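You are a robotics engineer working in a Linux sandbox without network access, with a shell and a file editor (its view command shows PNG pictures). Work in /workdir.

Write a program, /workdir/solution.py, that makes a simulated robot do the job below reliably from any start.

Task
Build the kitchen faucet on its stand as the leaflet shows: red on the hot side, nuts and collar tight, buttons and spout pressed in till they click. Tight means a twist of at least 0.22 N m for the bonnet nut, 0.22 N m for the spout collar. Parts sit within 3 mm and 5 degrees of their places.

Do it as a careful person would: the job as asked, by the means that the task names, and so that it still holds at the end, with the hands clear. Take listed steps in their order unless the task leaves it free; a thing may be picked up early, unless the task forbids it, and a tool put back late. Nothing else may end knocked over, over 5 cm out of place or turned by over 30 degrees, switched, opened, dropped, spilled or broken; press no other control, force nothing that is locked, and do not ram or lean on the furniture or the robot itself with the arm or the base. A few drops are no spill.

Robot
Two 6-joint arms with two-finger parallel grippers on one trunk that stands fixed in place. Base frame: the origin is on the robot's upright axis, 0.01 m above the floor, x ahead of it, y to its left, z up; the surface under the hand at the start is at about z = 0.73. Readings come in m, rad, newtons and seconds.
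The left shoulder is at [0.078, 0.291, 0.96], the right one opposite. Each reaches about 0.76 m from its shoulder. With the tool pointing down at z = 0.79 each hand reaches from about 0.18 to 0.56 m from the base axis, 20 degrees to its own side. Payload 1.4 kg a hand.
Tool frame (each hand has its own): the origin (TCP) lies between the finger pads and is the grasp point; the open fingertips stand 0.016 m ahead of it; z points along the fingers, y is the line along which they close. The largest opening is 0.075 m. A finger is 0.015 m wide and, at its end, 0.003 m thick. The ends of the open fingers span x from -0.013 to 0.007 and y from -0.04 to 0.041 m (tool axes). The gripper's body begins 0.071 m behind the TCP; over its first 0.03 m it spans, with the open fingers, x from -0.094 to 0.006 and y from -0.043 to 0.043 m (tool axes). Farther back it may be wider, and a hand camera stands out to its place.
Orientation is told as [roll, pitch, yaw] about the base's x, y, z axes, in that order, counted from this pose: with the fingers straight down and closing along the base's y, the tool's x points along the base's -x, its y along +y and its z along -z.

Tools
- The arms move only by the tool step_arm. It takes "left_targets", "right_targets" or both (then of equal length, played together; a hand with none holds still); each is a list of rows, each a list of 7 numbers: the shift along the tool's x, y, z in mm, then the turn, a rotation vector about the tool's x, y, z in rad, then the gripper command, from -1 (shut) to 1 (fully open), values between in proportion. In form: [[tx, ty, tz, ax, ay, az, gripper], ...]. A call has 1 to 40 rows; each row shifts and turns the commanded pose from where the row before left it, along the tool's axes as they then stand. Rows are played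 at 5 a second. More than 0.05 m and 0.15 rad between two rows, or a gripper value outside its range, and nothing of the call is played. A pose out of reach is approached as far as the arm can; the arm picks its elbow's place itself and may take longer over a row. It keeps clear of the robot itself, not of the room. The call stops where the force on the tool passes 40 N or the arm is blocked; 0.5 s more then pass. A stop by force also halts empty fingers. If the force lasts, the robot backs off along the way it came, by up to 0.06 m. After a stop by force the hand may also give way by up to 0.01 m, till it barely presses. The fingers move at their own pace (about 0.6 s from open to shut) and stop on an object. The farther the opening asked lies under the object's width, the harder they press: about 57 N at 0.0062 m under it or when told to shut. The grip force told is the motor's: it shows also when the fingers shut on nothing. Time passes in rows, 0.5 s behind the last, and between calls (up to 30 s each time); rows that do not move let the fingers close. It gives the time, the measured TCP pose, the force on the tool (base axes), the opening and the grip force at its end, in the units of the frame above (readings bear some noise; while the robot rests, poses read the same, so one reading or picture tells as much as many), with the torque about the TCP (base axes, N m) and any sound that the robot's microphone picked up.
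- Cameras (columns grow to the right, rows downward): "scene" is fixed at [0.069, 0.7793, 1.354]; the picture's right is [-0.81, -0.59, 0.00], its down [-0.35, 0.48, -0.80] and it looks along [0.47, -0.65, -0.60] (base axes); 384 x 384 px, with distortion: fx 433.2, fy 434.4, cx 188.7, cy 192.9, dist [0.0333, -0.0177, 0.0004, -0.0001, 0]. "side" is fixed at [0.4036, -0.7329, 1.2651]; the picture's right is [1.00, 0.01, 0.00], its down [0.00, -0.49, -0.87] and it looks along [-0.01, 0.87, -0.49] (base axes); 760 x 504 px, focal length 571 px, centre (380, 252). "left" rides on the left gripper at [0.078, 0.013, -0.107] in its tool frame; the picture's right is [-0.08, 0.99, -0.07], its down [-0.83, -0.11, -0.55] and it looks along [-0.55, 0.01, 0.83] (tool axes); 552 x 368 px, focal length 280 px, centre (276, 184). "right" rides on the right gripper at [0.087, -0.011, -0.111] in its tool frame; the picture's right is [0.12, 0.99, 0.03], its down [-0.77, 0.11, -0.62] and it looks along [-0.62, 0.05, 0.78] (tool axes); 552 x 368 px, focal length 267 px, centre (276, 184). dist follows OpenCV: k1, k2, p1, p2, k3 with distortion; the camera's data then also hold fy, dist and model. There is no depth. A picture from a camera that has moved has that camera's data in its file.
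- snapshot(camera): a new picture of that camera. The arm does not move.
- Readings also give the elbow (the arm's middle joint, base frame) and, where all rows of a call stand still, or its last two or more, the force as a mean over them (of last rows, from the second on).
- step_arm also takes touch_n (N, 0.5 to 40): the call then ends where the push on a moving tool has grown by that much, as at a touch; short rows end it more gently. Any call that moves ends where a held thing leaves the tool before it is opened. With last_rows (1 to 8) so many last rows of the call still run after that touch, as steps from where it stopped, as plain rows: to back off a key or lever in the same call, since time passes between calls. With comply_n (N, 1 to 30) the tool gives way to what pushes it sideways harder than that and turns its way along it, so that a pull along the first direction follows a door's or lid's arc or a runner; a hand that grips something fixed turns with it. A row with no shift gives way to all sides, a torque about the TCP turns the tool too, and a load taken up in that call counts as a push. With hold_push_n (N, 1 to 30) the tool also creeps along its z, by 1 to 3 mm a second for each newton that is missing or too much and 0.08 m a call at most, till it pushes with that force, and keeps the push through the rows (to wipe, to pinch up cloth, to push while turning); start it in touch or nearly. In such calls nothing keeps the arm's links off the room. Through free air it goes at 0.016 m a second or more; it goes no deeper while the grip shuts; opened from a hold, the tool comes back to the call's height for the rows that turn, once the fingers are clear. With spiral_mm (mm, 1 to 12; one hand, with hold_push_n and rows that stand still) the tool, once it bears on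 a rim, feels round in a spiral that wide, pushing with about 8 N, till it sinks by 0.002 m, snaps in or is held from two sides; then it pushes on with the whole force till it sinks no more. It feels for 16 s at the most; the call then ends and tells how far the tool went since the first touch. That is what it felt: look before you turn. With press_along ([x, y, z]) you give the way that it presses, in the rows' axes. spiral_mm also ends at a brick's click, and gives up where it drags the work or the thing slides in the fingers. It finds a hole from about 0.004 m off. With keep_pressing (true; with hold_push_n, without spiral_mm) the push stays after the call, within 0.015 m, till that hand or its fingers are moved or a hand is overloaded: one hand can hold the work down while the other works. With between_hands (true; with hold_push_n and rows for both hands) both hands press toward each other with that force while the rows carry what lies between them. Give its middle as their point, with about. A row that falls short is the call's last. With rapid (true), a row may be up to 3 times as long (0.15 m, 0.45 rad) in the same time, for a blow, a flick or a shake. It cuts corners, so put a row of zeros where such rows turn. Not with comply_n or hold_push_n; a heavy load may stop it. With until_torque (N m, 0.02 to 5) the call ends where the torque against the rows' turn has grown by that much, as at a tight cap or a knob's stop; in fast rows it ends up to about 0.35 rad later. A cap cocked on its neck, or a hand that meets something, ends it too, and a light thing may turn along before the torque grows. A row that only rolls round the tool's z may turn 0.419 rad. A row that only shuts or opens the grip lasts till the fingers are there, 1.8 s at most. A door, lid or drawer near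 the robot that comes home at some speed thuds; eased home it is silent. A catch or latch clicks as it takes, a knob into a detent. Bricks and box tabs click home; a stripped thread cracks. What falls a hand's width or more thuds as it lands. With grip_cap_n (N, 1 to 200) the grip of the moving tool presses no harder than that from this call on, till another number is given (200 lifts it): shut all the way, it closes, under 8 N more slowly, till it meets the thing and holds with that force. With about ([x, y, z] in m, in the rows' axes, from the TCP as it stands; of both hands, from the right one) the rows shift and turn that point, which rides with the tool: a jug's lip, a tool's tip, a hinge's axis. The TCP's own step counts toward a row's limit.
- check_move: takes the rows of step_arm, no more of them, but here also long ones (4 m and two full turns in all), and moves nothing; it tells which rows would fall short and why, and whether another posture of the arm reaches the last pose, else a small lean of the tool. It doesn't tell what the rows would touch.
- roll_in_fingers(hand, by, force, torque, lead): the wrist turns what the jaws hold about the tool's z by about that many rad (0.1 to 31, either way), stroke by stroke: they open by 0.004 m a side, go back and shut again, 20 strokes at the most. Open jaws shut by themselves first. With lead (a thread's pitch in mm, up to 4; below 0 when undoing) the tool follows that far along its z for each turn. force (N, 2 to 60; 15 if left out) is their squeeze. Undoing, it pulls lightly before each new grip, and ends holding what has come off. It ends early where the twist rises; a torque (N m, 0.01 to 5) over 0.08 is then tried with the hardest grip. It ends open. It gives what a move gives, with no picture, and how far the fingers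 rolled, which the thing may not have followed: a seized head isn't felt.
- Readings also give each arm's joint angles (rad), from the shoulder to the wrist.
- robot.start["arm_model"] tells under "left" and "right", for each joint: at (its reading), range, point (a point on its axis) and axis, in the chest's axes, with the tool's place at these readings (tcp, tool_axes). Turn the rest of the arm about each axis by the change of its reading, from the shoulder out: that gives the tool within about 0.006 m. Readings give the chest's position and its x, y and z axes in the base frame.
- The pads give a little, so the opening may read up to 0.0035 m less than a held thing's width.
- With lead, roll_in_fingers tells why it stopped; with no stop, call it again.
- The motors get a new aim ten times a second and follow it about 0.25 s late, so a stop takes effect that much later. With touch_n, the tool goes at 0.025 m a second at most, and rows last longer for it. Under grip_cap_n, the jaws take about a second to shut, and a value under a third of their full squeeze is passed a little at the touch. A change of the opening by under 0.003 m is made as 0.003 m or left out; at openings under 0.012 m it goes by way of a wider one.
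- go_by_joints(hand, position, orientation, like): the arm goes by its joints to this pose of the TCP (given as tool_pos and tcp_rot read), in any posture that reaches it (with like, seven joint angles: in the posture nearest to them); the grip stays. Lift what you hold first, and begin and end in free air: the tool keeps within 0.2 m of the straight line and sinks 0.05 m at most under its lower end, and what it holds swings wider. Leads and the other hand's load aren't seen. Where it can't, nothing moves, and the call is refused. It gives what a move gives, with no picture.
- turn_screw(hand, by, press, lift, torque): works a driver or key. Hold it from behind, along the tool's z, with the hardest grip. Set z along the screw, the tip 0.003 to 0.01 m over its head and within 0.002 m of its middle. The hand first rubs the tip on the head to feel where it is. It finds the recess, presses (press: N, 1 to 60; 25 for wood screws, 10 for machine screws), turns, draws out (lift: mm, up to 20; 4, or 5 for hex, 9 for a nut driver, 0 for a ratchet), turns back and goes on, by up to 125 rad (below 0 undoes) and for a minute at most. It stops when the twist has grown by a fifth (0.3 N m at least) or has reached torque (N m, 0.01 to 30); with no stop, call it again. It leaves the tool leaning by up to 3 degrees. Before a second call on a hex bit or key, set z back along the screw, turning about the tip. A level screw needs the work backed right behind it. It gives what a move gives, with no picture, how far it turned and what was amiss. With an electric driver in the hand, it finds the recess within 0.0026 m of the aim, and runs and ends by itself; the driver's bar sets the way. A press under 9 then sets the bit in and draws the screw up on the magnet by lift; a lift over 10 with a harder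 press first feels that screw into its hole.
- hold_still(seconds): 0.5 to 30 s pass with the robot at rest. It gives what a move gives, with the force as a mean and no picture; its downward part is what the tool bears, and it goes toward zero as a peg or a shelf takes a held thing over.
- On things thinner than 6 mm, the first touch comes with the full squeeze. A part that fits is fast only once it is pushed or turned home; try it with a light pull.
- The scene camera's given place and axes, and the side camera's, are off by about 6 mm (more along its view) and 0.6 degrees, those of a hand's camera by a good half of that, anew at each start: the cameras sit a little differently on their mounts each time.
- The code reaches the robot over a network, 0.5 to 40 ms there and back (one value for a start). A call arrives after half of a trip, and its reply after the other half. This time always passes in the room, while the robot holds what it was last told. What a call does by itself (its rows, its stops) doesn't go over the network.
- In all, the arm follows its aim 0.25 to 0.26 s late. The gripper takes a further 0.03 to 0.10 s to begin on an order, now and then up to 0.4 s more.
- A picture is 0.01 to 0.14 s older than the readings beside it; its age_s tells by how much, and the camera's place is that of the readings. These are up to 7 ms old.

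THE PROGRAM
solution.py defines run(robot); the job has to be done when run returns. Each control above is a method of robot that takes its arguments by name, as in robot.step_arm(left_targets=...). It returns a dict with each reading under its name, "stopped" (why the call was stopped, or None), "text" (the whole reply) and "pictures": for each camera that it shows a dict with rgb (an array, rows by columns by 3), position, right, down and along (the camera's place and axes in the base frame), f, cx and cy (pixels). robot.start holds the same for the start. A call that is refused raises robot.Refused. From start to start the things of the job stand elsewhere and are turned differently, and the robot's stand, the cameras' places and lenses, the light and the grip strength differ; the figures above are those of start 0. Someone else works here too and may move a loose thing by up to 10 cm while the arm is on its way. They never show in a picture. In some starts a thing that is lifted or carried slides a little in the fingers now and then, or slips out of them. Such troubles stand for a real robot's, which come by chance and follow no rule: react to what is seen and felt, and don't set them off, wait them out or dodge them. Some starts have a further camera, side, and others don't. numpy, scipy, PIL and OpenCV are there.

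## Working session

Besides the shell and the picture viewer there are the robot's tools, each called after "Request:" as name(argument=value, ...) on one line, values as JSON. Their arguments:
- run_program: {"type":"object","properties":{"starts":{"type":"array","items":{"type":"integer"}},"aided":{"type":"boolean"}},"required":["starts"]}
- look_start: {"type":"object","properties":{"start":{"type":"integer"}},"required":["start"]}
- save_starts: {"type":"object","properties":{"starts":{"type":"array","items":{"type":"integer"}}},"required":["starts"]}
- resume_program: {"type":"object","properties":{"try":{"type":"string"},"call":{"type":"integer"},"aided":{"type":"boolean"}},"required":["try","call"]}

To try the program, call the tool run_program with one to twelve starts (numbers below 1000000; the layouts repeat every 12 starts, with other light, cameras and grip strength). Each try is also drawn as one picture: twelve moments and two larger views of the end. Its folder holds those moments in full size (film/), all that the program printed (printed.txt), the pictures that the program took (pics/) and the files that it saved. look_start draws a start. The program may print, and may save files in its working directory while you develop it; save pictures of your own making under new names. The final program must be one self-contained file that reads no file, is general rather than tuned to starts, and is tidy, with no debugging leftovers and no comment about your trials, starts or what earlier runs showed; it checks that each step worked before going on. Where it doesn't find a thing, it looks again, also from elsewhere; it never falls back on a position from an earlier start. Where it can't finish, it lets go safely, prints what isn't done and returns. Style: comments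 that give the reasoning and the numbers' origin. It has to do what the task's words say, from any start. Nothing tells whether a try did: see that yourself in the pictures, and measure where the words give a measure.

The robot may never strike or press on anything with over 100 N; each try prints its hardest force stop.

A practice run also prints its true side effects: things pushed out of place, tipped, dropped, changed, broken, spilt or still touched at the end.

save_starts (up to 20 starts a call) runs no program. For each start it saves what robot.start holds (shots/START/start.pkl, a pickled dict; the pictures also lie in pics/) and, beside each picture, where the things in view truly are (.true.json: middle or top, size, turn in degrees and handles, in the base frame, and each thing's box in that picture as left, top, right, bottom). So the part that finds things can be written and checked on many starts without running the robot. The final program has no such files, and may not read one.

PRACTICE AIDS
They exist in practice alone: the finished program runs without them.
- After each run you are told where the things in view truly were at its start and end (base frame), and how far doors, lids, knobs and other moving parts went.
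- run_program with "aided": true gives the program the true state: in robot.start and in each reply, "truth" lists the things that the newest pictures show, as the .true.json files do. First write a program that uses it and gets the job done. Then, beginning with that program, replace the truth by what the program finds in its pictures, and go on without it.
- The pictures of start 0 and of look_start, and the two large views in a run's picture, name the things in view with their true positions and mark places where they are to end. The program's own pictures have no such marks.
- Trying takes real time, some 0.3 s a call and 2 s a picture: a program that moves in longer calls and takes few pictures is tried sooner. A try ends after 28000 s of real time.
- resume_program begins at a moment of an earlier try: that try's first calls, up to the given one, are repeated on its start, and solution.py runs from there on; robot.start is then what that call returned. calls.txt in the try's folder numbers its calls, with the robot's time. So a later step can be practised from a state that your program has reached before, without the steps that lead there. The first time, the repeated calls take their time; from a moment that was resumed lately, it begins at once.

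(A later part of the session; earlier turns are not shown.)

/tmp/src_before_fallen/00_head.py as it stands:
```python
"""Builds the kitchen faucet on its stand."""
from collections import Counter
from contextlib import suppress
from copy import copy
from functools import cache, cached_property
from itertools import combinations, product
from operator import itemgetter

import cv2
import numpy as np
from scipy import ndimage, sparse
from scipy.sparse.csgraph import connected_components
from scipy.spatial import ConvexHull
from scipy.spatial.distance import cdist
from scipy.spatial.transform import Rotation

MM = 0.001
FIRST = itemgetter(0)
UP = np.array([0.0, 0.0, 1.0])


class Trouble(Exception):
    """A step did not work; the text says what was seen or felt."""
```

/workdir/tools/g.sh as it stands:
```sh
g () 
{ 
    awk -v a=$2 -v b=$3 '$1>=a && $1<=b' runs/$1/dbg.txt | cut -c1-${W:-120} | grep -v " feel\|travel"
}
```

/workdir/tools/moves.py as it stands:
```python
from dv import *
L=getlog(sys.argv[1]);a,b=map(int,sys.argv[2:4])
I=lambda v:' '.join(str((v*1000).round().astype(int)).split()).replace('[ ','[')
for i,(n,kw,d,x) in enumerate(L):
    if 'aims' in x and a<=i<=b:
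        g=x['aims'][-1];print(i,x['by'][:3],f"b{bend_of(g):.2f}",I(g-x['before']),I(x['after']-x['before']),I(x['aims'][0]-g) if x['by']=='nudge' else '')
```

```bash
cd /workdir && cat src/00_head.py src/20_arm.py
```

```text
"""Builds the kitchen faucet on its stand, step by step as the leaflet shows.

The arms are soft and their readings are degrees off, while the parts have about half a
millimetre of play. So the hands' cameras first survey the table, which calibrates the arms and
finds the parts. Each part is then taken by sight, aimed at its seat in pictures that show both,
felt in, pressed or screwed home, and checked by its click, its twist or a look from the side.
A part that has been moved or has slipped away is sought, set up if it has fallen over, and
taken again.

Lengths are in metres and angles in radians, unless mm or degrees are named.
"""
from collections import Counter
from contextlib import suppress
from copy import copy
from functools import cache, cached_property
from itertools import combinations, product
from operator import itemgetter

import cv2
import numpy as np
from scipy import ndimage, sparse
from scipy.sparse.csgraph import connected_components
from scipy.spatial import ConvexHull
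from scipy.spatial.distance import cdist
from scipy.spatial.transform import Rotation

MM = 0.001
FIRST = itemgetter(0)
UP = np.array([0.0, 0.0, 1.0])


class Trouble(Exception):
    """A step did not work; the text says what was seen or felt."""


# ---------------------------------------------------------------------------------------------
# One soft arm
# ---------------------------------------------------------------------------------------------

# Measured on this kind of arm, joint by joint from the shoulder out.
FRICTION = np.array([7, 20, 16, 13, 13, 13]) * 1e-3  # rad by which a joint trails its aim
BREAKAWAY = FRICTION * [1.5, 1.8, 1.3, 1.5, 1.5, 1.5]  # rad of lead that starts it in one row
SCATTER = np.array([1.7, 2.5, 5, 2.2, 1.5, 2]) * 1e-3  # rad by which a nudge misses
STIFFNESS = np.array([80, 80, 80, 10, 10, 10.0])     # N m per rad between aim and motor
WINDUP = np.array([0.06, 0.06, 0.06, 0.12, 0.16, 0.16])  # gear twist per rad of that lag
BACKLASH = np.array([2.3, 0, 0, 0, 0, 0]) * 1e-3     # play that gravity does not take up
WRIST_SAG = 0.010     # rad by which the wrist gives when the hand is held out level
SHOULDER_SAG = 0.012  # rad per metre that the wrist stands out from the shoulder
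FOOT_LEAN = np.array([0, -0.015])  # rad by which an arm's foot mostly leans back
OPENING = 0.075


def stretch_of(q):
    """How far the wrist stands out from the shoulder."""
    return LINKS[1, 2] * np.sin(q[1]) + LINKS[2, 0] * np.cos(q[1] + q[2])


def sag(q):
    pitch = q[1] + q[2] + q[3]
    return np.array([0, SHOULDER_SAG * stretch_of(q), 0, -WRIST_SAG * np.sin(pitch),
                     -0.7 * WRIST_SAG * np.sin(q[4]) * np.cos(pitch), 0])


def heft(q):
    """The further lead (rad) that the shoulder needs to lift and to lower a stretched arm."""
    return np.outer([-0.085, 0.02], np.eye(6)[1]) * max(stretch_of(q) - 0.21, 0)


class Arm:
    """Keeps the motors' aim, the readings and the calibration of one arm.

    The aim is worked out joint by joint, so that friction can be allowed for and a push is
    a pure force; step_arm gets the tool poses that belong to those joint angles."""

    def __init__(self, robot, side):
        self.robot, self.side = robot, side
        model = robot.start["arm_model"][side]
        self.foot = np.array(robot.start["chest position"]) + [*model["point"][0][:2], 0]
        ends = (np.array(model["range"])[JOINTS].T - JOINT_ZERO) * JOINT_SIGN[side]
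        self.low, self.high = ends.min(axis=0), ends.max(axis=0)
        self.errors = np.zeros(11)  # six joints' offsets, the foot's lean (2) and shift (3)
        self.mount = None           # the camera's pose in the tool frame
        self.load = self.hold = None  # the thing in the fingers, and its pose in the tool frame
        self.grip = None              # the grip in which it was taken
        self.jaws, self.load_width, self.clicks, self.leans = 1.0, 0.0, 0, False
        self.kicks, self.trim = np.array([-BREAKAWAY, BREAKAWAY]), np.zeros(6)
        self.parking = np.array([0.9 if side == "left" else -0.9, 0, 0, -0.15, 0, 0])
        self.read(robot.start)
        self.aim, self.aim_known = self.motors.copy(), False

    def read(self, reply):
        """Takes in a reply's readings."""
        side = self.side
        self.motors = (np.array(reply[side + "_joint angles"])[JOINTS] - JOINT_ZERO) \
            * JOINT_SIGN[side]
        self.told = pose(reply[side + "_tool_pos"],
                         Rotation.from_euler("xyz", reply[side + "_tcp_rot"]).as_rotvec()) \
            @ FINGERS_DOWN
        self.width = reply[side + "_width"]
        self.twist = reply[side + "_ft_torque"][2]

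    @property
    def offset(self):
        """True joint angles minus their readings."""
        return self.errors[:6]

    @property
    def base(self):
        return pose(self.foot + self.errors[8:], [*self.errors[6:8] + FOOT_LEAN, 0])

    @property
    def q(self):
        """Best estimate of the true joint angles."""
        lag = self.aim - self.motors
        return (self.motors + self.offset + sag(self.motors) - WINDUP * lag
                - BACKLASH * np.clip(lag / (0.7 * FRICTION), -1, 1))

    @property
    def tool(self):
        return forward(self.base, self.q)

    @property
    def parked(self):
        return norm(self.q - self.parking) < 0.2

    @property
    def holds(self):
        """Whether the fingers still have the load as they took it. Once a small part has tipped
        between them, their tips stand out under it."""
        return bool(self.load) and abs(self.width - self.load_width) < 3 * MM and (
            self.load.kind == "spout" or (self.grip.tool @ self.hold)[2, 2] > np.cos(0.25))

    def motors_for(self, q):
        return q - self.offset - sag(q)

    def slack(self, q):
        """How far (rad) true joint angles stay from the joints' ends and a straight elbow."""
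        m = q - self.offset
        least = np.minimum(np.minimum(m - self.low, self.high - m).min(axis=-1), bend_of(q) - 0.3)
        return np.nan_to_num(least, nan=-1.0)

    def play(self, aims, **options):
        """Sends motor aims, one a row; more rows where a step would be too long for one."""
        aims = self.spaced(np.clip(aims, self.low + 0.004, self.high - 0.004))
        for first in range(0, len(aims), 40):
            T = forward(self.base, np.array([self.aim, *aims[first:first + 40]]))
            steps = inv(T[:-1]) @ T[1:]
            rows = np.c_[steps[:, :3, 3] / MM, rotvec(steps[:, :3, :3]), [self.jaws] * len(steps)]
            try:
                reply = self.robot.step_arm(**{self.side + "_targets": rows.tolist()}, **options)
            except self.robot.Refused as refusal:
                raise Trouble(str(refusal)) from refusal
            self.read(reply)
            self.aim = aims[first + len(rows) - 1]
            if self.load and reply["stopped"]:
                self.load.pose = forward(self.base, self.motors + self.offset) @ self.hold
            self.clicks += any(sound in str(reply.get("heard")) for sound in ("snap", "click"))
            if reply["stopped"] or "out of reach" in reply["text"]:
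                self.aim, self.aim_known = self.motors.copy(), False  # the command is dropped
                if reply["stopped"] or norm(aims[-1] - self.motors) > 0.1:
                    raise Trouble(reply["stopped"] or f"the {self.side} arm fell short")
            leant, self.leans = self.leans, "leant" in reply["text"]
            if self.leans and not leant:  # only once, so that the arm can draw back
                raise Trouble(f"the {self.side} arm touches something")

    def fix_aim(self):
        """Rows go on from the robot's own command, which strays from the aim in the course of
        many rows. go_by_joints sets it outright; the arm must be in free air."""
        T = forward(pose(self.foot), self.aim) @ FINGERS_DOWN
        like = np.insert(self.aim * JOINT_SIGN[self.side] + JOINT_ZERO, 2, 0)
        with suppress(self.robot.Refused):
            self.read(self.robot.go_by_joints(
                hand=self.side, position=T[:3, 3].tolist(), like=like.tolist(),
                orientation=Rotation.from_matrix(T[:3, :3]).as_euler("xyz").tolist()))
            self.aim_known = True

    def spaced(self, aims):
        out = [self.aim]
        for aim in aims:
            count = 1
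            while self.rows(np.linspace(out[-1], aim, count + 1)).max() > 1:
                count += 1
            out += list(np.linspace(out[-1], aim, count + 1)[1:])
        return out[1:]

    def rows(self, path):
        """The length of each step in rows, which may have 0.05 m and 0.15 rad."""
        T = forward(self.base, path)
        steps = inv(T[:-1]) @ T[1:]
        return np.max([norm(steps[:, :3, 3]) / 0.048, norm(rotvec(steps[:, :3, :3])) / 0.145,
                       np.abs(np.diff(path, axis=0)).max(axis=1) / 0.2], axis=0)

    def effort(self, q, force, point=None):
        """By how much the aims must lead for the hand to give a force (and torque) at a point."""
        return jacobian(self.base, q, point)[:len(force)].T @ force / STIFFNESS

    def rest(self, motors):
        """The aim that leaves the joints in the middle of their friction."""
        if not self.load:
            return motors + self.trim
        q, (weight, middle) = motors + self.offset, WEIGHTS[self.load.kind]
        point = apply(forward(self.base, q) @ self.hold, np.array(middle) * MM)
        return motors + self.trim + self.effort(q, UP * weight * self.load.size ** 3, point)

    def aims_along(self, path):
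        """Aims for a path of the motors, each leading by its joint's friction."""
        way, aims = np.zeros(6), []
        for before, motors in zip(path, path[1:]):
            way = np.clip(way + (motors - before) / 0.002, -1, 1)
            lead = FRICTION * way + (heft(motors) * np.maximum([-way, way], 0)).sum(axis=0)
            aims.append(self.rest(motors) + lead)
        return np.array(aims)

    def follow(self, *legs, pace=1.0, lead=0.0):
        """Runs through legs of true joint angles, easing in and out of each, since the arm
        overshoots at a sudden stop. lead is added to all aims."""
        path = [self.motors]
        for leg in legs:
            leg = np.array([path[-1]] + [self.motors_for(q) for q in leg])
            length = np.r_[0, np.cumsum(self.rows(leg))]
            t = np.linspace(0, 1, int(1.6 * length[-1] / pace) + 5)[1:]
            at = length[-1] * t ** 2 * (6 - 8 * t + 3 * t ** 2)
            path += list(np.column_stack([np.interp(at, length, joint) for joint in leg.T]))
        aims = self.aims_along(path)
        self.kicks = (self.kicks + [-BREAKAWAY, BREAKAWAY]) / 2  # they hold for one posture
        self.play(np.r_[aims, aims[[-1, -1]], [self.rest(path[-1])]] + lead)

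    def line(self, goal):
        """True joint angles along the straight way from here to a tool pose."""
        here = self.tool
        way = gap(here, goal)
        path = inverse(self.base, np.array([moved(here, way * t) for t in np.arange(1, 9) / 8]))
        if self.slack(path).min() < min(self.slack(self.q), 0) - 0.02:
            raise Trouble(f"the {self.side} arm does not reach that far")
        return path

    def nudge(self, change):
        """Moves joints by a few mrad. A steady aim would stick and then jump; short pulses
        past the breakaway let a joint creep up to its goal. What it then lacks or has too
        much corrects the next pulses. False if something holds the fingertips back."""
        goal, used = self.motors + change, np.array([change < 0, change > 0])
        kicks = self.kicks + heft(goal)
        rest = self.rest(goal) + kicks.mean(axis=0)
        pulse = np.where(change, self.rest(goal) + (kicks * used).sum(axis=0), rest)
        self.play([pulse, rest] * 3)
        lack = goal - self.motors
        stuck = lack * change > 0.9 * change ** 2
        self.kicks += used * np.clip(0.6 * lack + 0.0015 * stuck * np.sign(change), -0.004, 0.004)
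        # Near a straight elbow the robot's own joint aims part from these; a joint that runs
        # off unasked shows by how much.
        self.trim += np.where((change == 0) & (np.abs(lack) > 0.008), lack.clip(-0.02, 0.02), 0)
        return np.abs(lack[3:5]).max() < 0.04

    def relax(self):
        self.play([self.rest(self.motors)])

    def set_grip(self, width, wait=True, **options):
        self.jaws = float(np.clip(2 * width / OPENING - 1, -1, 1))
        if wait:
            self.play([self.aim], **options)

    def look(self):
        picture = self.robot.snapshot(camera=self.side)["pictures"][self.side]
        return View(picture, self)
```

```bash
cd /workdir && cat runs/04[0-7]*/dbg.txt | grep ">>" | sed -E 's/^[0-9]+ //; s/[-0-9.]+/N/g' | sort | uniq -c | sort -rn | cut -c1-220 | head -30; cat tools/t.sh; cat runs/04[2367]*/dbg.txt | grep TROUBLE | sed -E 's/^[0-9]+ //; s/[-0-9.]+/N/g' | cut -c1-90 | sort | uniq -c | sort -rn | head -40
```

```text
     90 >> step_arm ['heard: snap']
     89 >> step_arm ['stopped in row N (left hand): the torque grew by the amount asked; the commanded pose is now the measured one']
     30 >> step_arm ['the left forearm leant on something, up to N N']
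      6 >> step_arm ['stopped in row N (left hand): the held thing left the tool; the commanded pose is now the measured one']
      4 >> step_arm ['the right forearm leant on something, up to N N']
      4 >> step_arm ['stopped in row N (left hand): the force on the tool passed its limit at N N (the readings are from after the stop); the commanded pose is now the measured one']
      4 >> step_arm ["left hand out of reach, approached as far as the arm can: row N (row N: the arm can't take that pose from this posture; short by N m and N rad)"]
      3 >> step_arm ['stopped in row N (right hand): the torque grew by the amount asked; the commanded pose is now the measured one']
      3 >> step_arm ['heard: thud']
      2 >> step_arm ["left hand out of reach, approached as far as the arm can: row N (row N: the arm would meet the robot's body; short by N m and N rad)"]
      1 >> step_arm ['stopped in row N (right hand): the held thing left the tool; the commanded pose is now the measured one']
      1 >> step_arm ['heard: thud', 'stopped in row N (right hand): the held thing left the tool; the commanded pose is now the measured one']
      1 >> step_arm ["right hand out of reach, approached as far as the arm can: row N (row N: the arm would meet the robot's body; short by N m and N rad)"]
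cd /workdir; for r in "$@"; do echo "== $r"; grep "TROUBLE\|STATE\|RELAY\|FREE\|MAKE\|SLID\|SEARCH\|real s\|Traceback\|>>\|TURN" runs/$r/dbg.txt | grep -v "heard: snap'\]\|torque grew\|twist" | sed "s/Traceback.*\(File.*File.*\)/TB \1/; s/[~^]//g; s/STATE {'n': \([0-9]*\).*/#\1/; s/step_arm //" | cut -c1-${W:-170} | awk '/#[0-9]+$/{printf "%s ",$0;next}{print}'; done
      4 TROUBLE stopped in row N (left hand): the held thing left the tool; the commanded pose is 
      3 TROUBLE the spout is not to be found
      3 TROUBLE the hand does not get to the blue button
      3 TROUBLE the bell is not to be found
      2 TROUBLE the red cartridge has slipped
      2 TROUBLE the red button is not where it was
      2 TROUBLE stopped in row N (right hand): the held thing left the tool; the commanded pose is
      1 TROUBLE the spout is not seen on its seat
      1 TROUBLE the nut is not where it was
      1 TROUBLE the lever is not where it was
      1 TROUBLE the hand does not get to the spout
      1 TROUBLE the hand does not get to the lever
      1 TROUBLE the hand does not get to the bell
      1 TROUBLE the collar is not where it was
      1 TROUBLE the blue cartridge is turned another way
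      1 TROUBLE the bell is not where it was
```

```bash
cd /workdir && . tools/g.sh; g 047_start111 725 775 | cut -c1-150; cat /tmp/f.py; cat /tmp/v.py; cat /tmp/w.py
```

```text
726 loose blue button 0.69 [2.4 -0.3 -0. -1.5 -1.3 0.6]
734 loose blue button 0.61 [0.1 0.3 -1.3 -0.3 2.8 -0. ]
734 pick miss [2.4 0.7 -11. 2.9 -10. 2.1]
743 loose blue button 0.60 [-0.1 1.4 -0.5 1.4 -0.7 -0.2]
743 pick miss [1.1 0.4 -10.9 4.7 -6.3 -2.3]
752 loose blue button 0.65 [0. -0.9 0.4 -1.3 -2.1 -0.2]
752 pick miss [0.4 -1.8 -10.3 2.4 -18. -2.3]
761 loose blue button 0.60 [-0.3 -0.3 -1.2 0. 1.6 -0.1]
761 pick miss [4.5 -0.6 -9.9 5.5 -14.1 -1. ]
761 TROUBLE the hand does not get to the blue button
764 PART blue button 3.6 ('left', -5)
767 loose blue button 0.72 [-1.9 -0.9 2. 1.5 -0.6 -0. ]
775 loose blue button 0.64 [1.7 -0.1 -0.6 -0.7 -0. -0.3]
775 pick miss [1.8 -0.8 -1.5 2.5 -0.5 -2.7]
from dv import *
L=getlog(sys.argv[1]);show([full(L,int(i),1.0) for i in sys.argv[2:]],2)
from dv import *
import sys
L=getlog(sys.argv[1]);ims=[]
half=int(sys.argv[2])
for i in map(int,sys.argv[3:]):
    v,T=getview(L,i)
    im=overlay(v,T,half=half,out=400);cv2.putText(im,str(i),(5,20),0,.6,(255,255,0),2);ims.append(im)
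show(ims,4)
from dv import *
# /tmp/w.py RUN NAME HALF a b : crops round the truth of NAME in all snapshots a..b
run,name,half,a,b=sys.argv[1:6];L=getlog(run);ims=[];last=None
for i in range(int(a),int(b)+1):
    if L[i][0]!='snapshot':continue
    v,T=getview(L,i);t=[t for t in v.truth if name in t['name']]
    if not t:continue
    t=min(t,key=lambda t:norm(t['centre']-v.eye));s=(t['centre'],t['yaw'],t['tilt'])
    print(i,s if s!=last else '',end='; ');last=s
    im=overlay(v,T or [Thing('button',pose([9,9,9]),1)],half=float(half),out=220,centre=v.project(np.array(t['centre'])+[0,0,.005]));cv2.putText(im,str(i),(3,14),0,.45,(255,255,0),1);ims.append(im)
show(ims,6,name=sys.argv[6] if len(sys.argv)>6 else 'a')
```

```bash
cd /workdir && cat src/70_plan.py src/75_move.py
```

```text
# ---------------------------------------------------------------------------------------------
# Choosing grips and ways
# ---------------------------------------------------------------------------------------------

def hand_pieces(arm, width):
    """Corners of the fingers, the gripper, the wrist and the camera, a cube of 21 mm."""
    wrist = Shape().turned([(32, -100), (32, -200)], x=-44).solids[0].points
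    cube = apply(arm.mount, np.array(list(product((-12, 12), repeat=3))) * MM)
    return hand_solids(width) + [wrist, cube]


@cache
def hand_skin(arm, width):
    """Points on the hand, opened by so many mm, and on the camera's stick."""
    spacings = np.r_[np.repeat([3, 8, 14, 16], 2), 20, 12] * MM
    return np.vstack([*map(skin_of, hand_pieces(arm, width * MM), spacings),
                      np.linspace(arm.mount[:3, 3], arm.mount[:3, 3] * UP, 8)])


# The forearm, and the motor that stands out ahead of the wrist, as the fixed cameras show them.
FOREARM = Shape().box(0, 275, -38, 38, 0, 90).solids[0]
WRIST_MOTOR = Solid([np.array([x, 36 * np.sin(k / 2), z + 36 * np.cos(k / 2)]) * MM
                     for x, z in ((30, -74), (100, -74), (30, -20), (75, -20)) for k in range(13)])
LIMB_SKINS = skin_of(FOREARM.points, 0.025), skin_of(WRIST_MOTOR.points, 0.018)


def carried_by(frames, points):
    return points @ frames[..., :3, :3].swapaxes(-1, -2) + frames[..., None, :3, 3]


def limb_points(arm, q):
    return np.concatenate(list(map(carried_by, chain(arm.base, q)[2:], LIMB_SKINS)), axis=-2)


THREADED = ("nut", "collar")
FINGERTIP = np.array([(1.5, 0, 16), (6.6, 0, 16), (-3.5, 0, 16)]) * MM  # its middle and its ends


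class Grip:
    """The tool's pose in a part's frame (given in mm and degrees) and the part's width there.

    The hand tilts about the line along which it closes, which leaves the pads upright and
    lengthens the reach. The fingertips' lowest edge comes to lie at the given height."""

    def __init__(self, part, width, height, yaw, tilt, x=0.0, y=0.0, cost=0.0):
        self.tilt, self.width = np.radians(tilt), width * MM * part.size
        self.tool = spin(2, np.radians(yaw)) @ spin(1, -self.tilt) @ FINGERS_DOWN
        tip = apply(self.tool, FINGERTIP)
        if part.fallen or part.kind == "spout":  # these are taken farther back on the pads
            tip = (0.75 if part.fallen else 0.3) * tip[:1]
        spot = np.array([x, y, height]) * MM * part.size
        self.tool[:3, 3] = spot - [*tip[0, :2], tip[:, 2].min()]
        self.cost = cost
        # The way (tool axes) on which the open hand comes and goes; the spout's arc is overhead.
        self.away = -UP if part.fallen or part.kind == "spout" else self.tool[2, :3]

    def backed(self, tool, distance):
        return tool @ pose(self.away * distance)


# A fallen part is taken at (x, z), where it has a width (all in mm). It settles on its underside
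# if it is let go leaning by no more than the last number (rad).
RIGHTING = {"nut": (0, 9, 38.2, 0.6), "collar": (0, 10, 42.8, 0.6), "bell": (0, 14, 50, 0.5),
            "button": (0, 4, 21.8, 0.6), "cartridge": (0, 34, 14.4, 0.1),
            "lever": (60, 8, 12, 1.15), "spout": (0, 95, 19.4, 0)}


def grips_for(part, fine):
    tilts, yaws = range(-10, 60, 5), range(0, 360, 15)
    if part.fallen:
        x, z, width = RIGHTING[part.kind][:3]
        grips = [Grip(part, width, z, yaw, tilt, x=x) for tilt in range(-180, 180, 5)
                 for yaw in (yaws if part.kind in ("cartridge", "spout") else (0, 180))]
        return [grip for grip in grips for up in [part.pose[2] @ grip.tool]
                if abs(up[1]) < 0.14 and up[2] < -0.4]
    if part.kind == "plate":  # off its middle, its weight twists the grip
        across = [Grip(part, 58, 2.5, 90, tilt, y=y, cost=(y / 40) ** 2)
                  for tilt in range(-20, 50, 5) for y in range(-110, 111, 10)]
        # With one finger in an end hole the hand can tilt outward, and reaches much farther.
        return across + [Grip(part, 16, 0, yaw, tilt, y=121, cost=3) for tilt in tilts
                         for yaw in (0, 180) if not fine]
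    if part.kind == "cartridge":  # by the neck, which stays out of the valve body
        return [Grip(part, 14.4, 29, yaw, tilt) for tilt in tilts for yaw in yaws[:12]]
    if part.kind == "lever":  # by the hub, with no finger on the handle
        tips = np.vstack([skin_of(corners, MM) for corners in hand_solids(38 * MM)[:2]])
        grips = [Grip(part, 38, 1.5, yaw, tilt) for tilt in tilts for yaw in yaws]
        return [grip for grip in grips
                if part.shape.solids[2].distance(apply(grip.tool, tips)).min() > 3 * fine * MM]
    if part.kind == "spout":  # by the riser or the arc, whose far side only serves to turn it
        return [Grip(part, 19.4, z, yaw, tilt, cost=0.5) for z in (57, 70, 85, 105)
                for tilt in range(20, 66, 5) for yaw in yaws] + \
               [Grip(part, 19.4, 113 + 55 * np.sin(a), yaw, tilt, x=55 * np.cos(a) - 55,
                     cost=a + 12 * (a > 1)) for a in (0.1, 0.4, 0.7, 1.6, 2.3)
                for tilt in range(-20, 70, 5) for yaw in (0, 180)]
    width, heights = {"nut": (38.2, [3, 7]), "collar": (42.8, [4, 9]), "button": (21.8, [1]),
                      "bell": (49, [19, 11])}[part.kind]
    # At a tilt of 15 degrees the wrist stands right over the part and can turn it far.
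    return [Grip(part, width, z, 0, tilt,
                 cost=0.3 * k + (part.kind in THREADED) * (tilt / 15 - 1) ** 2)
            for tilt in tilts for k, z in enumerate(heights)]


def lifted(T, height):
    return pose(UP * height) @ T


def strain(arm, tools):
    """A cost of tool poses that grows toward the joints' ends, and is endless beyond."""
    q = inverse(arm.base, tools)
    slack = arm.slack(q)
    cost = (np.maximum(0.25 - slack, 0) / 0.2) ** 2 + 0.1 * q[..., 5] ** 2 + 0.5 * q[..., 4] ** 2
    cost += (np.maximum(0.8 - bend_of(q), 0) / 0.2) ** 2  # a stretched arm moves coarsely
    return np.where(slack > 0.04, cost, np.inf)


def crowding(scene, arm, part, tool, away, opening):
    """A cost for want of room round a hand that comes to a pose from so far away (tool axes)."""
    skin = hand_skin(arm, opening)
    tips, back = skin[skin[:, 2] >= -0.045], skin[skin[:, 2] < -0.045]
    room = min(scene.clearance(apply(tool, tips), part),
               apply(tool, back)[:, 2].min() - scene.table)
    if room > -MM:
        room = min(room, scene.clearance(limb_points(arm, inverse(arm.base, tool)), part) - 0.012)
    for shift in np.linspace(0, away, round(norm(away) / 0.02) + 1):
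        if room > -MM:
            room = min(room, scene.clearance(apply(tool, back + shift), part) - 4 * MM)
    return (max(8 * MM - room, 0) / (3 * MM)) ** 2 if room > -MM else np.inf


def blindness(scene, arm, part, at, tool):
    """A cost for what the other things hide of a part at a pose from the hand's camera."""
    marks, eye = part.at(at).marks, (tool @ arm.mount)[:3, 3]
    hidden = np.any([thing.hides(marks, eye, -MM) for thing in scene.screens(part)], axis=0).mean()
    return 20 * hidden ** 3 if hidden < 0.8 else np.inf


def sameness(scene, tools):
    """A cost for being like tool poses that have failed: another try should be a different one."""
    return sum(3 * np.exp(-norm(norm((tools - failed)[..., :3, :] * [3, 3, 3, 30])) ** 2)
               for failed in scene.failed_tools)


def best_turn(scene, arm, part, at, grip, rise, exact=True, limit=np.inf):
    """Of the tool poses that have a part at a pose in a grip: (cost, tool, opening) of the best.

    The hand must be able to rise from there, and should have room with its fingers open.
    Unless exact, the part may be turned about the upright."""
    @cache
    def own_cost(opening):
        skin = hand_skin(arm, opening)
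        room = part.at(inv(grip.tool)).distance(skin)
        behind = room[skin[:, 2] < -0.045].min()
        return (max(9 * MM - behind, 0) / (3 * MM)) ** 2 if room.min() > 2 * MM else np.inf

    period = PERIODS.get(part.kind) if exact or part.kind == "plate" else None
    turns = wrap(np.arange(0, 2 * np.pi - 0.01, period or np.pi / 12))
    axis = at if exact else pose(at[:3, 3])
    tools = axis @ spin(2, turns) @ inv(axis) @ at @ grip.tool
    costs = np.maximum(strain(arm, tools), strain(arm, lifted(tools, rise)))
    costs += (part.kind == "spout") * turns ** 2 + sameness(scene, tools)
    costs += (tools[:, 2, 1] / 0.15) ** 4  # the fingers should close level
    foot = (inv(grip.tool @ arm.mount) @ [0, 0, -0.015, 1])[1:3]  # must be in the picture
    costs += (max(abs(foot[0] / foot[1]) - 0.45, 0) / 0.1) ** 2 * (not part.fallen)
    best = (np.inf, None, None)
    for k, (spare, cost) in product(np.argsort(costs), ((20, 0), (12, 0.5), (7, 1.5))):
        cost, opening = cost + costs[k], min(round(grip.width / MM + spare), 75)
        if cost < limit:
            cost += own_cost(opening)
        if cost < limit:
            cost += crowding(scene, arm, part, tools[k], 0.04 * grip.away, opening)
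        if cost < limit:
            cost += blindness(scene, arm, part, tools[k] @ inv(grip.tool), tools[k])
        if cost < limit:
            best, limit = (cost, tools[k], opening * MM), cost
    return best


def plan_carry(scene, part, start, goal, rise, fine=True, exact=False, limit=40):
    """The best way to take a part at one pose and have it at another in the same grip, as
    (cost, arm, grip). For fine work the camera has to look steeply down."""
    best = (np.inf, None, None)
    for grip in sorted(grips_for(part, fine), key=lambda grip: grip.cost + abs(grip.tilt)):
        for arm in scene.arms:
            cost = grip.cost + (grip.tilt / (0.4 if fine else 1.0)) ** 4
            for at, up, same, weight in ((goal, rise, fine or exact, 1 + fine),
                                         (start, draw_out(scene, part), True, 1)):
                if cost < limit and at is not None:
                    cost += weight * best_turn(scene, arm, part, at, grip, up, same,
                                               (limit - cost) / weight)[0]
            if cost < limit:
                best, limit = (cost, arm, grip), cost
    return best


def plan_righting(scene, part):
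    """The best way to set a fallen part up, as (cost, arm, grip, where to set it down).

    Between the table under its camera and the table under its back, a hand tilts through about
    a right angle. So a part that lies on its head is first laid on its side, and one that points
    the wrong way is first turned round."""
    most = RIGHTING[part.kind][3]
    ends = [(4 * share ** 2, share * most, 0) for share in (0, 0.35, 0.7, 1) if most]
    ends += [(25, np.pi / 2, 0)] * int(part.pose[2, 2] < -0.7 and part.kind != "lever")
    ends += [(60 - 6 * turn, 0, turn) for turn in (3, 2.5, 2, 1.5, 1)]
    best = (90, None, None, None)
    for arm in scene.arms:
        picks = [(best_turn(scene, arm, part, part.pose, grip, 0.02, limit=40)[0], grip)
                 for grip in grips_for(part, False)]
        for (extra, lean, turn), (cost, grip), place, side in product(
                ends, sorted(picks, key=FIRST), free_places(scene, part, [arm], 4), (1, -1)):
            if cost + extra < best[0]:
                lie = spin(2, side * turn) @ part.pose if turn \
                    else pose(turn=side * lean * grip.tool[:3, 1])
                goal = part.laid(lie, place[:3, 3]).pose
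                cost += extra + best_turn(scene, arm, part, goal, grip, 0.03, turn > 0,
                                          best[0] - cost - extra)[0]
                best = min(best, (cost, arm, grip, (goal, turn > 0)), key=FIRST)
    return best


def ease_of(scene, part, at, limit=40):
    """The cost of just taking a part at a pose."""
    return plan_carry(scene, part, at, None, 0, False, limit=limit)[0]


def plan_slide(scene, part, limit):
    """The best way to slide a part, with the shut fingertips on its top, to where it can be
    taken: (cost, arm, tool pose, shift). For this the hand may lean any way."""
    top = part.point(0, 0, part.shape.skin[:, 2].max() / MM)
    leans = np.array([pose(top, (a, b, 0)) for a, b in product(np.arange(-6, 7) * 0.21, repeat=2)
                      if np.hypot(a, b) < 1.3])
    tools = (leans[:, None] @ spin(2, np.arange(18) * np.pi / 9) @ FINGERS_DOWN
             @ pose(-FINGERTIP[0])).reshape(-1, 4, 4)
    corners = np.clip(tools[:, 2:3, :2] / 0.1, -1, 1) * [5 * MM, 3 * MM]  # the tips' lowest one
    tools[:, :3, 3] += (tools[:, :3, :2] * corners).sum(axis=2)

    def hand_cost(arm, tool, shift):
        tool = pose(shift) @ tool
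        cost = float(strain(arm, tool)) + 3 * sameness(scene, tool)
        for away in (0.04 * tool[2, :3], -0.12 * UP):  # straight up, and back along the fingers
            if cost < 30:
                cost += crowding(scene, arm, part, tool, away, 0)
        if cost < 30:
            cost += blindness(scene, arm, part, pose(shift) @ part.pose, tool)
        return cost if cost < 30 else np.inf

    hands = sorted([(hand_cost(arm, tool, 0 * UP) + 2 * (tool[2, 2] + 1), arm, tool)
                    for arm in scene.arms for tool in tools[strain(arm, tools) < 10]],
                   key=FIRST)[:30]
    best, body = (np.inf, None, None, None), apply(part.pose, part.shape.skin * part.size)
    for length, angle in product((0.02, 0.035, 0.055, 0.08), np.arange(16) * np.pi / 8):
        shift = length * np.array([np.cos(angle), np.sin(angle), 0]) @ scene.stand.pose[:3, :3].T
        room = scene.clearance(body + np.linspace(0, 1, 9)[:, None, None] * shift, part)
        if not hands or room[1:].min() < min(room[0] - MM, 3 * MM) or 40 * length > limit:
            continue
        cost, arm, tool = min([((cost + max(hand_cost(arm, tool, shift * t) for t in (0.5, 1))) / 4
                                + 40 * length, arm, tool) for cost, arm, tool in hands], key=FIRST)
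        if cost < limit:
            cost += ease_of(scene, part, pose(shift) @ part.pose, limit - cost)
        if cost < limit:
            best, limit = (cost, arm, tool, shift), cost
    return best


def draw_out(scene, part):
    """How far straight up a part comes free; the spout stands deep in its block."""
    return 0.05 if part.kind == "spout" and part.place[2] < scene.table + 0.02 else 0.02


def free_places(scene, part, arms, count):
    """Free poses on the table, best first, where these arms can take a part with ease."""
    if part.kind == "plate":  # too long for that: across two of the valve bodies
        return [scene.stand.pose @ pose(np.array([0, y, RIM]) * MM * part.size) for y in (50, -50)]
    spots, radius = scene.table_spots, min(norm(part.shape.skin[:, :2]).max(), 0.1)
    room = scene.clearance(spots[:, None] + 0.008 * UP, part, radius + 0.06) - radius
    costs = (np.maximum(0.06 - room, 0) / 0.02) ** 2 + 2 * norm(spots - part.place) \
        + sum(((norm(spots[:, :2] - arm.foot[:2]) - 0.36) / 0.11) ** 4 for arm in arms)
    costs[(room < 0.01) | (scene.clearance(spots[:, None] + 0.12 * UP, far=0.12) < 0.11)] = np.inf
    places = []
    while len(places) < count and np.isfinite(costs.min()):
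        places.append(pose(spots[costs.argmin()]))
        costs[norm(spots - spots[costs.argmin()]) < 0.06] = np.inf
    return places


# ---------------------------------------------------------------------------------------------
# Moving through free air, and looking
# ---------------------------------------------------------------------------------------------

BERTH = 0.028  # m that a travelling arm keeps from things, since it trails and cuts corners


def thinned(points, spacing):
    return points[np.unique((points / spacing).round(), axis=0, return_index=True)[1]]


def room_along(scene, arm, path):
    """The clearance of the arm and its load at each posture."""
    hand = thinned(hand_skin(arm, round(max(arm.width, (arm.jaws + 1) * OPENING / 2) / MM)), 0.015)
    if arm.load:
        hand = np.r_[hand, apply(arm.hold, thinned(arm.load.shape.skin, 0.01) * arm.load.size)]
    points = np.hstack([limb_points(arm, path), carried_by(forward(arm.base, path), hand)])
    floor = scene.table + scene.headroom
    return np.minimum(scene.clearance(points), points[..., 2].min(axis=1) - floor)


def bulk_of(arm):
    """An arm as a thing, which the other arm has to keep clear of."""
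    frames, bulk = chain(arm.base, arm.q), Thing("fingers", np.eye(4), 1)
    limbs = Shape().box(-60, 60, -60, 60, 0, 320).box(-60, 310, -65, 65, -40, 125)
    bulk.shape = Shape()
    bulk.shape.solids = [limb.placed(frame) for limb, frame in zip(limbs.solids, frames[1:])] \
        + [Shape().box(-60, 110, -60, 60, -120, 50).solids[0].placed(frames[3])] \
        + [Solid(apply(frames[6], corners)) for corners in hand_pieces(arm, arm.width)]
    return bulk


def raised(arm, q, height):
    """A posture with the hand that much higher: straight up as far as the arm can, and on
    from there with the shoulder."""
    heights = np.linspace(height, 0, 9)
    above = inverse(arm.base, np.array([lifted(forward(arm.base, q), h) for h in heights]))
    k = np.argmax(np.r_[arm.slack(above[:-1]) > 0.04, True])
    return above[k] + np.eye(6)[1] * (height - heights[k]) / jacobian(arm.base, above[k])[2, 1]


def withdrawn(arm, q, distance):
    """A posture with the hand that far back along its fingers, or else that much higher."""
    back = inverse(arm.base, forward(arm.base, q) @ pose(-UP * distance))
    return back if arm.slack(back) > 0 else raised(arm, q, distance)


def travel(scene, arm, goal):
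    """Goes to a posture by the shortest way that keeps clear, rising or drawing in on it."""
    for other in scene.arms:
        if not (other is arm or other.load or other.parked or goal is arm.parking):
            travel(scene, other, other.parking)
    if not (arm.aim_known and arm.load):
        arm.fix_aim()
    ends, arm.trim = (arm.q, goal), np.zeros(6)
    stops = []
    for q in ends:
        drawn_in = np.r_[q[0], arm.parking[1:4], q[4:]]
        stops += [q] + [raised(arm, q, h) for h in (0.03, 0.07, 0.12, 0.2)] + [drawn_in]
        stops += [(stops[-3] + drawn_in) / 2, drawn_in - [0, 0.1, 0.45, -0.4, 0, 0],
                  withdrawn(arm, q, 0.12)]
    last = len(stops) // 2

    @cache
    def leg(a, b):
        count = int(3 * arm.rows(np.linspace(stops[a], stops[b], 4)).sum()) + 2
        return np.linspace(stops[a], stops[b], count)[1:] if a != b else np.zeros((0, 6))

    @cache
    def spare(a, b):
        """Close to its ends a way need only gain clearance."""
        if a == b:
            return 0.0
        tips = forward(arm.base, leg(a, b))[:, :3, 3]
        need = np.min([room - 2 * MM + 0.15 * np.maximum(norm(tips - tip) - 0.04, 0)
                       for room, tip in zip(end_rooms, end_tips)], axis=0)
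        return min((room_along(scene, arm, leg(a, b)) - np.minimum(need, BERTH)).min(),
                   arm.slack(leg(a, b)).min() - min(arm.slack(ends[0]), 0), 0.0)

    end_rooms = room_along(scene, arm, np.array(ends))
    end_tips = forward(arm.base, np.array(ends))[:, :3, 3]
    ways = [((0, a), (a, b), (b, last)) for a in range(last) for b in range(last, len(stops))]
    # Someone may have moved a thing into the way, so a long one should lie high.
    low = forward(arm.base, np.array(stops))[:, 2, 3] < scene.table + 0.095
    low = 12 * low * (norm(np.diff(end_tips[:, :2], axis=0)) > 0.06)
    ways.sort(key=lambda way: sum(len(leg(a, b)) + 6 * (a != b) for a, b in way)
              + low[list(way[1])].sum())
    for short in (0, 4 * MM, 10 * MM):
        for way in ways:
            if all(spare(*way[k]) >= -short for k in (0, 2, 1)):
                dbg('   travel', arm.side, way, short, end_rooms * 1000)
                return arm.follow(*[leg(a, b) for a, b in way if a != b])
    raise Trouble(f"there is no clear way for the {arm.side} arm")


def viewpoints(scene, spot, count, slope, across):
    """(arm, posture) pairs from which empty hands see a spot from different sides, at about so
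    many degrees from straight down, and as nearly across a direction as they can."""
    found = []
    sides, slopes, rolls, stretches = (v.ravel() for v in np.meshgrid(
        np.arange(12) * np.pi / 6, np.radians(slope + np.array([-15, 0, 15])),
        np.arange(16) * np.pi / 8, (1, 1.25, 1.6)))
    # The spot is put 15 degrees above the picture's middle and 17 aside, clear of the fingers.
    cameras = spin(2, sides) @ spin(1, slopes + np.pi) @ spin(2, rolls)
    cameras[:, :3, 3] = spot - cameras[:, :3, 2] * 0.23 * stretches[:, None]
    eyes, cameras = cameras[:, :3, 3], cameras @ spin(1, 0.3) @ spin(0, -0.26)
    hidden = {tuple(eye): any(thing.hides(spot + 0.06 * unit(eye - spot)[None], eye, 5 * MM)[0]
                              for thing in scene.things) for eye in np.unique(eyes, axis=0)}
    arms = [arm for arm in scene.arms if not arm.load]
    postures = np.array([inverse(arm.base, cameras @ inv(arm.mount)) for arm in arms])
    costs = np.array([strain(arm, cameras @ inv(arm.mount)) + 0.3 * np.nan_to_num(norm(q - arm.q))
                      for arm, q in zip(arms, postures)])
    costs += 2 * stretches + 8 * (slopes - np.radians(slope)) ** 2
    costs += [5 * hidden[tuple(eye)] + 10 * (unit(eye - spot) @ across) ** 2 for eye in eyes]
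    while len(found) < count and np.isfinite(costs.min()):
        a, k = np.unravel_index(costs.argmin(), costs.shape)
        costs[a, k] = np.inf
        if room_along(scene, arms[a], postures[a, k:k + 1])[0] > BERTH:
            found.append((arms[a], postures[a, k]))
            costs += 6 * np.exp(-(norm(unit(eyes - spot) - unit(eyes[k] - spot)) / 0.4) ** 2)
            costs[a] -= 0.5
    return sorted(found, key=lambda each: (each[0].side, each[1][5]))


def look_at(scene, spot, count, slope, across=(0, 0, 0)):
    views = []
    for arm, posture in viewpoints(scene, spot, count, slope, across):
        with suppress(Trouble):
            travel(scene, arm, posture)
            if arm.width > 0.02:
                arm.set_grip(4 * MM)
            views.append(arm.look())
        if not arm.parked and any(other.load for other in scene.arms):
            travel(scene, arm, arm.parking)
    return views


def seek_out(scene, views, area, rounds):
    """Adds views of an area to the list till the missing things are found there."""
    visited = [(9, 9)]
    for left in range(rounds, -1, -1):
        spots = scene.find(views, area) if views else [np.mean(area, axis=0)]
        spots = [spot for spot in spots if norm(np.array(visited) - spot).min() > 0.06]
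        if not (scene.missing and left and spots):
            return
        dbg('SEARCH', scene.missing, spots[0] * 1000)
        visited.append(spots[0])
        new = look_at(scene, np.r_[spots[0], scene.table + 0.02], 3, slope=28)
        with suppress(Trouble):  # without common marks the readings have to do
            register(scene.arms, scene.views, new)
        views += new


# Tool poses for the first sweep, as (reach, height, tilt, yaw, roll): above all that stands on
# the table, and as unlike each other as can be, which is what calibration needs.
SWEEP = [(0.29, 0.96, -0.15, 0.0, 0.2), (0.43, 1.0, 0.3, 1.3, 0.0), (0.33, 0.98, 0.25, -0.3, -0.25),
         (0.43, 1.0, 0.2, -1.3, 0.1), (0.29, 0.96, -0.1, 0.5, -0.1), (0.45, 1.0, 0.3, 0.0, 0.15)]


def sweep(arms, first):
    """Each hand in turn takes pictures all over its side of the table."""
    def go(arm, q):
        arm.follow(np.linspace(arm.q, q, 12)[1:])

    views = []
    for arm in arms:
        arm.fix_aim()
    go(arms[0], arms[0].parking)
    for arm in arms[::-1]:
        own = []
        for k, bearing in enumerate(np.linspace(-0.75, 1.7, 15) * np.sign(arm.parking[0])):
            reach, height, tilt, yaw, roll = SWEEP[(first + k) % len(SWEEP)]
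            arm.set_grip(OPENING if k < 3 else 4 * MM, wait=False)  # shut fingers hide less
            go(arm, inverse(arm.base, pose(arm.foot * [1, 1, 0], UP * bearing)
                            @ pose([reach, 0, height], [0, -tilt, 0]) @ spin(0, roll)
                            @ spin(2, yaw) @ FINGERS_DOWN))
            own.append(arm.look())
        go(arm, arm.parking)
        find_mount(arm, own[:3])
        views += own
    for view in views:
        view.place_camera()
    return views
```

```bash
cd /workdir && . tools/g.sh; g 047_start111 715 726 | cut -c1-150; ./py /tmp/f.py 047_start111 726 734 752 775; ./py tools/moves.py 047_start111 727 743 | cut -c1-170
```

```text
716 loose blue button 0.57 [1.1 0.2 -1. -1.3 -0.3 0. ]
719 loose blue button 0.56 [-0.3 0.5 -0.7 -0.2 0.8 -0.1]
722 SLIDE [19.7 3.4 0. ] [20.6 3.9 0. ]
723 loose blue button 0.69 [-2.5 0.1 1.4 2.8 -1. -0.5]
723 PART blue button 3.4 ('left', 5)
726 loose blue button 0.69 [2.4 -0.3 -0. -1.5 -1.3 0.6]
727 fol b1.11 [0 40 8 -51 -5 3] [0 37 16 -52 -5 6] 
728 fol b1.13 [0 43 13 -59 0 -3] [0 31 10 -39 0 -6] 
729 nud b1.13 [0 15 0 -25 0 4] [0 0 0 0 0 2] [0 46 0 -19 0 19]
730 nud b1.13 [0 18 0 -28 0 2] [-1 2 -2 2 0 0] [0 48 0 -21 0 20]
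731 nud b1.13 [0 19 0 -30 4 4] [1 3 -7 7 0 0] [0 50 0 -23 20 21]
732 nud b1.12 [0 22 0 -33 2 5] [0 0 0 0 0 2] [0 52 0 -25 0 23]
733 nud b1.12 [0 24 0 -35 2 3] [0 0 0 0 0 -2] [0 54 0 -27 0 0]
735 fol b1.11 [0 -27 -14 33 1 1] [0 -28 -10 37 0 0] 
736 nud b1.11 [0 -1 0 -14 1 2] [-1 2 0 -16 0 0] [0 0 0 -24 0 0]
737 fol b1.13 [1 38 16 -47 1 1] [1 23 14 -30 -2 0] 
738 nud b1.12 [0 21 0 -24 4 1] [0 0 0 0 2 0] [0 48 0 -21 20 0]
739 nud b1.12 [0 23 0 -27 2 1] [0 2 0 0 0 0] [0 50 0 -23 20 0]
740 nud b1.12 [0 23 0 -29 3 1] [-1 0 -2 0 0 0] [0 52 0 -25 22 0]
741 nud b1.12 [0 26 0 -29 8 1] [0 0 -2 2 0 0] [0 54 0 -27 23 0]
742 nud b1.12 [0 29 0 -32 10 1] [3 3 -3 4 0 0] [0 56 0 -29 25 0]
```

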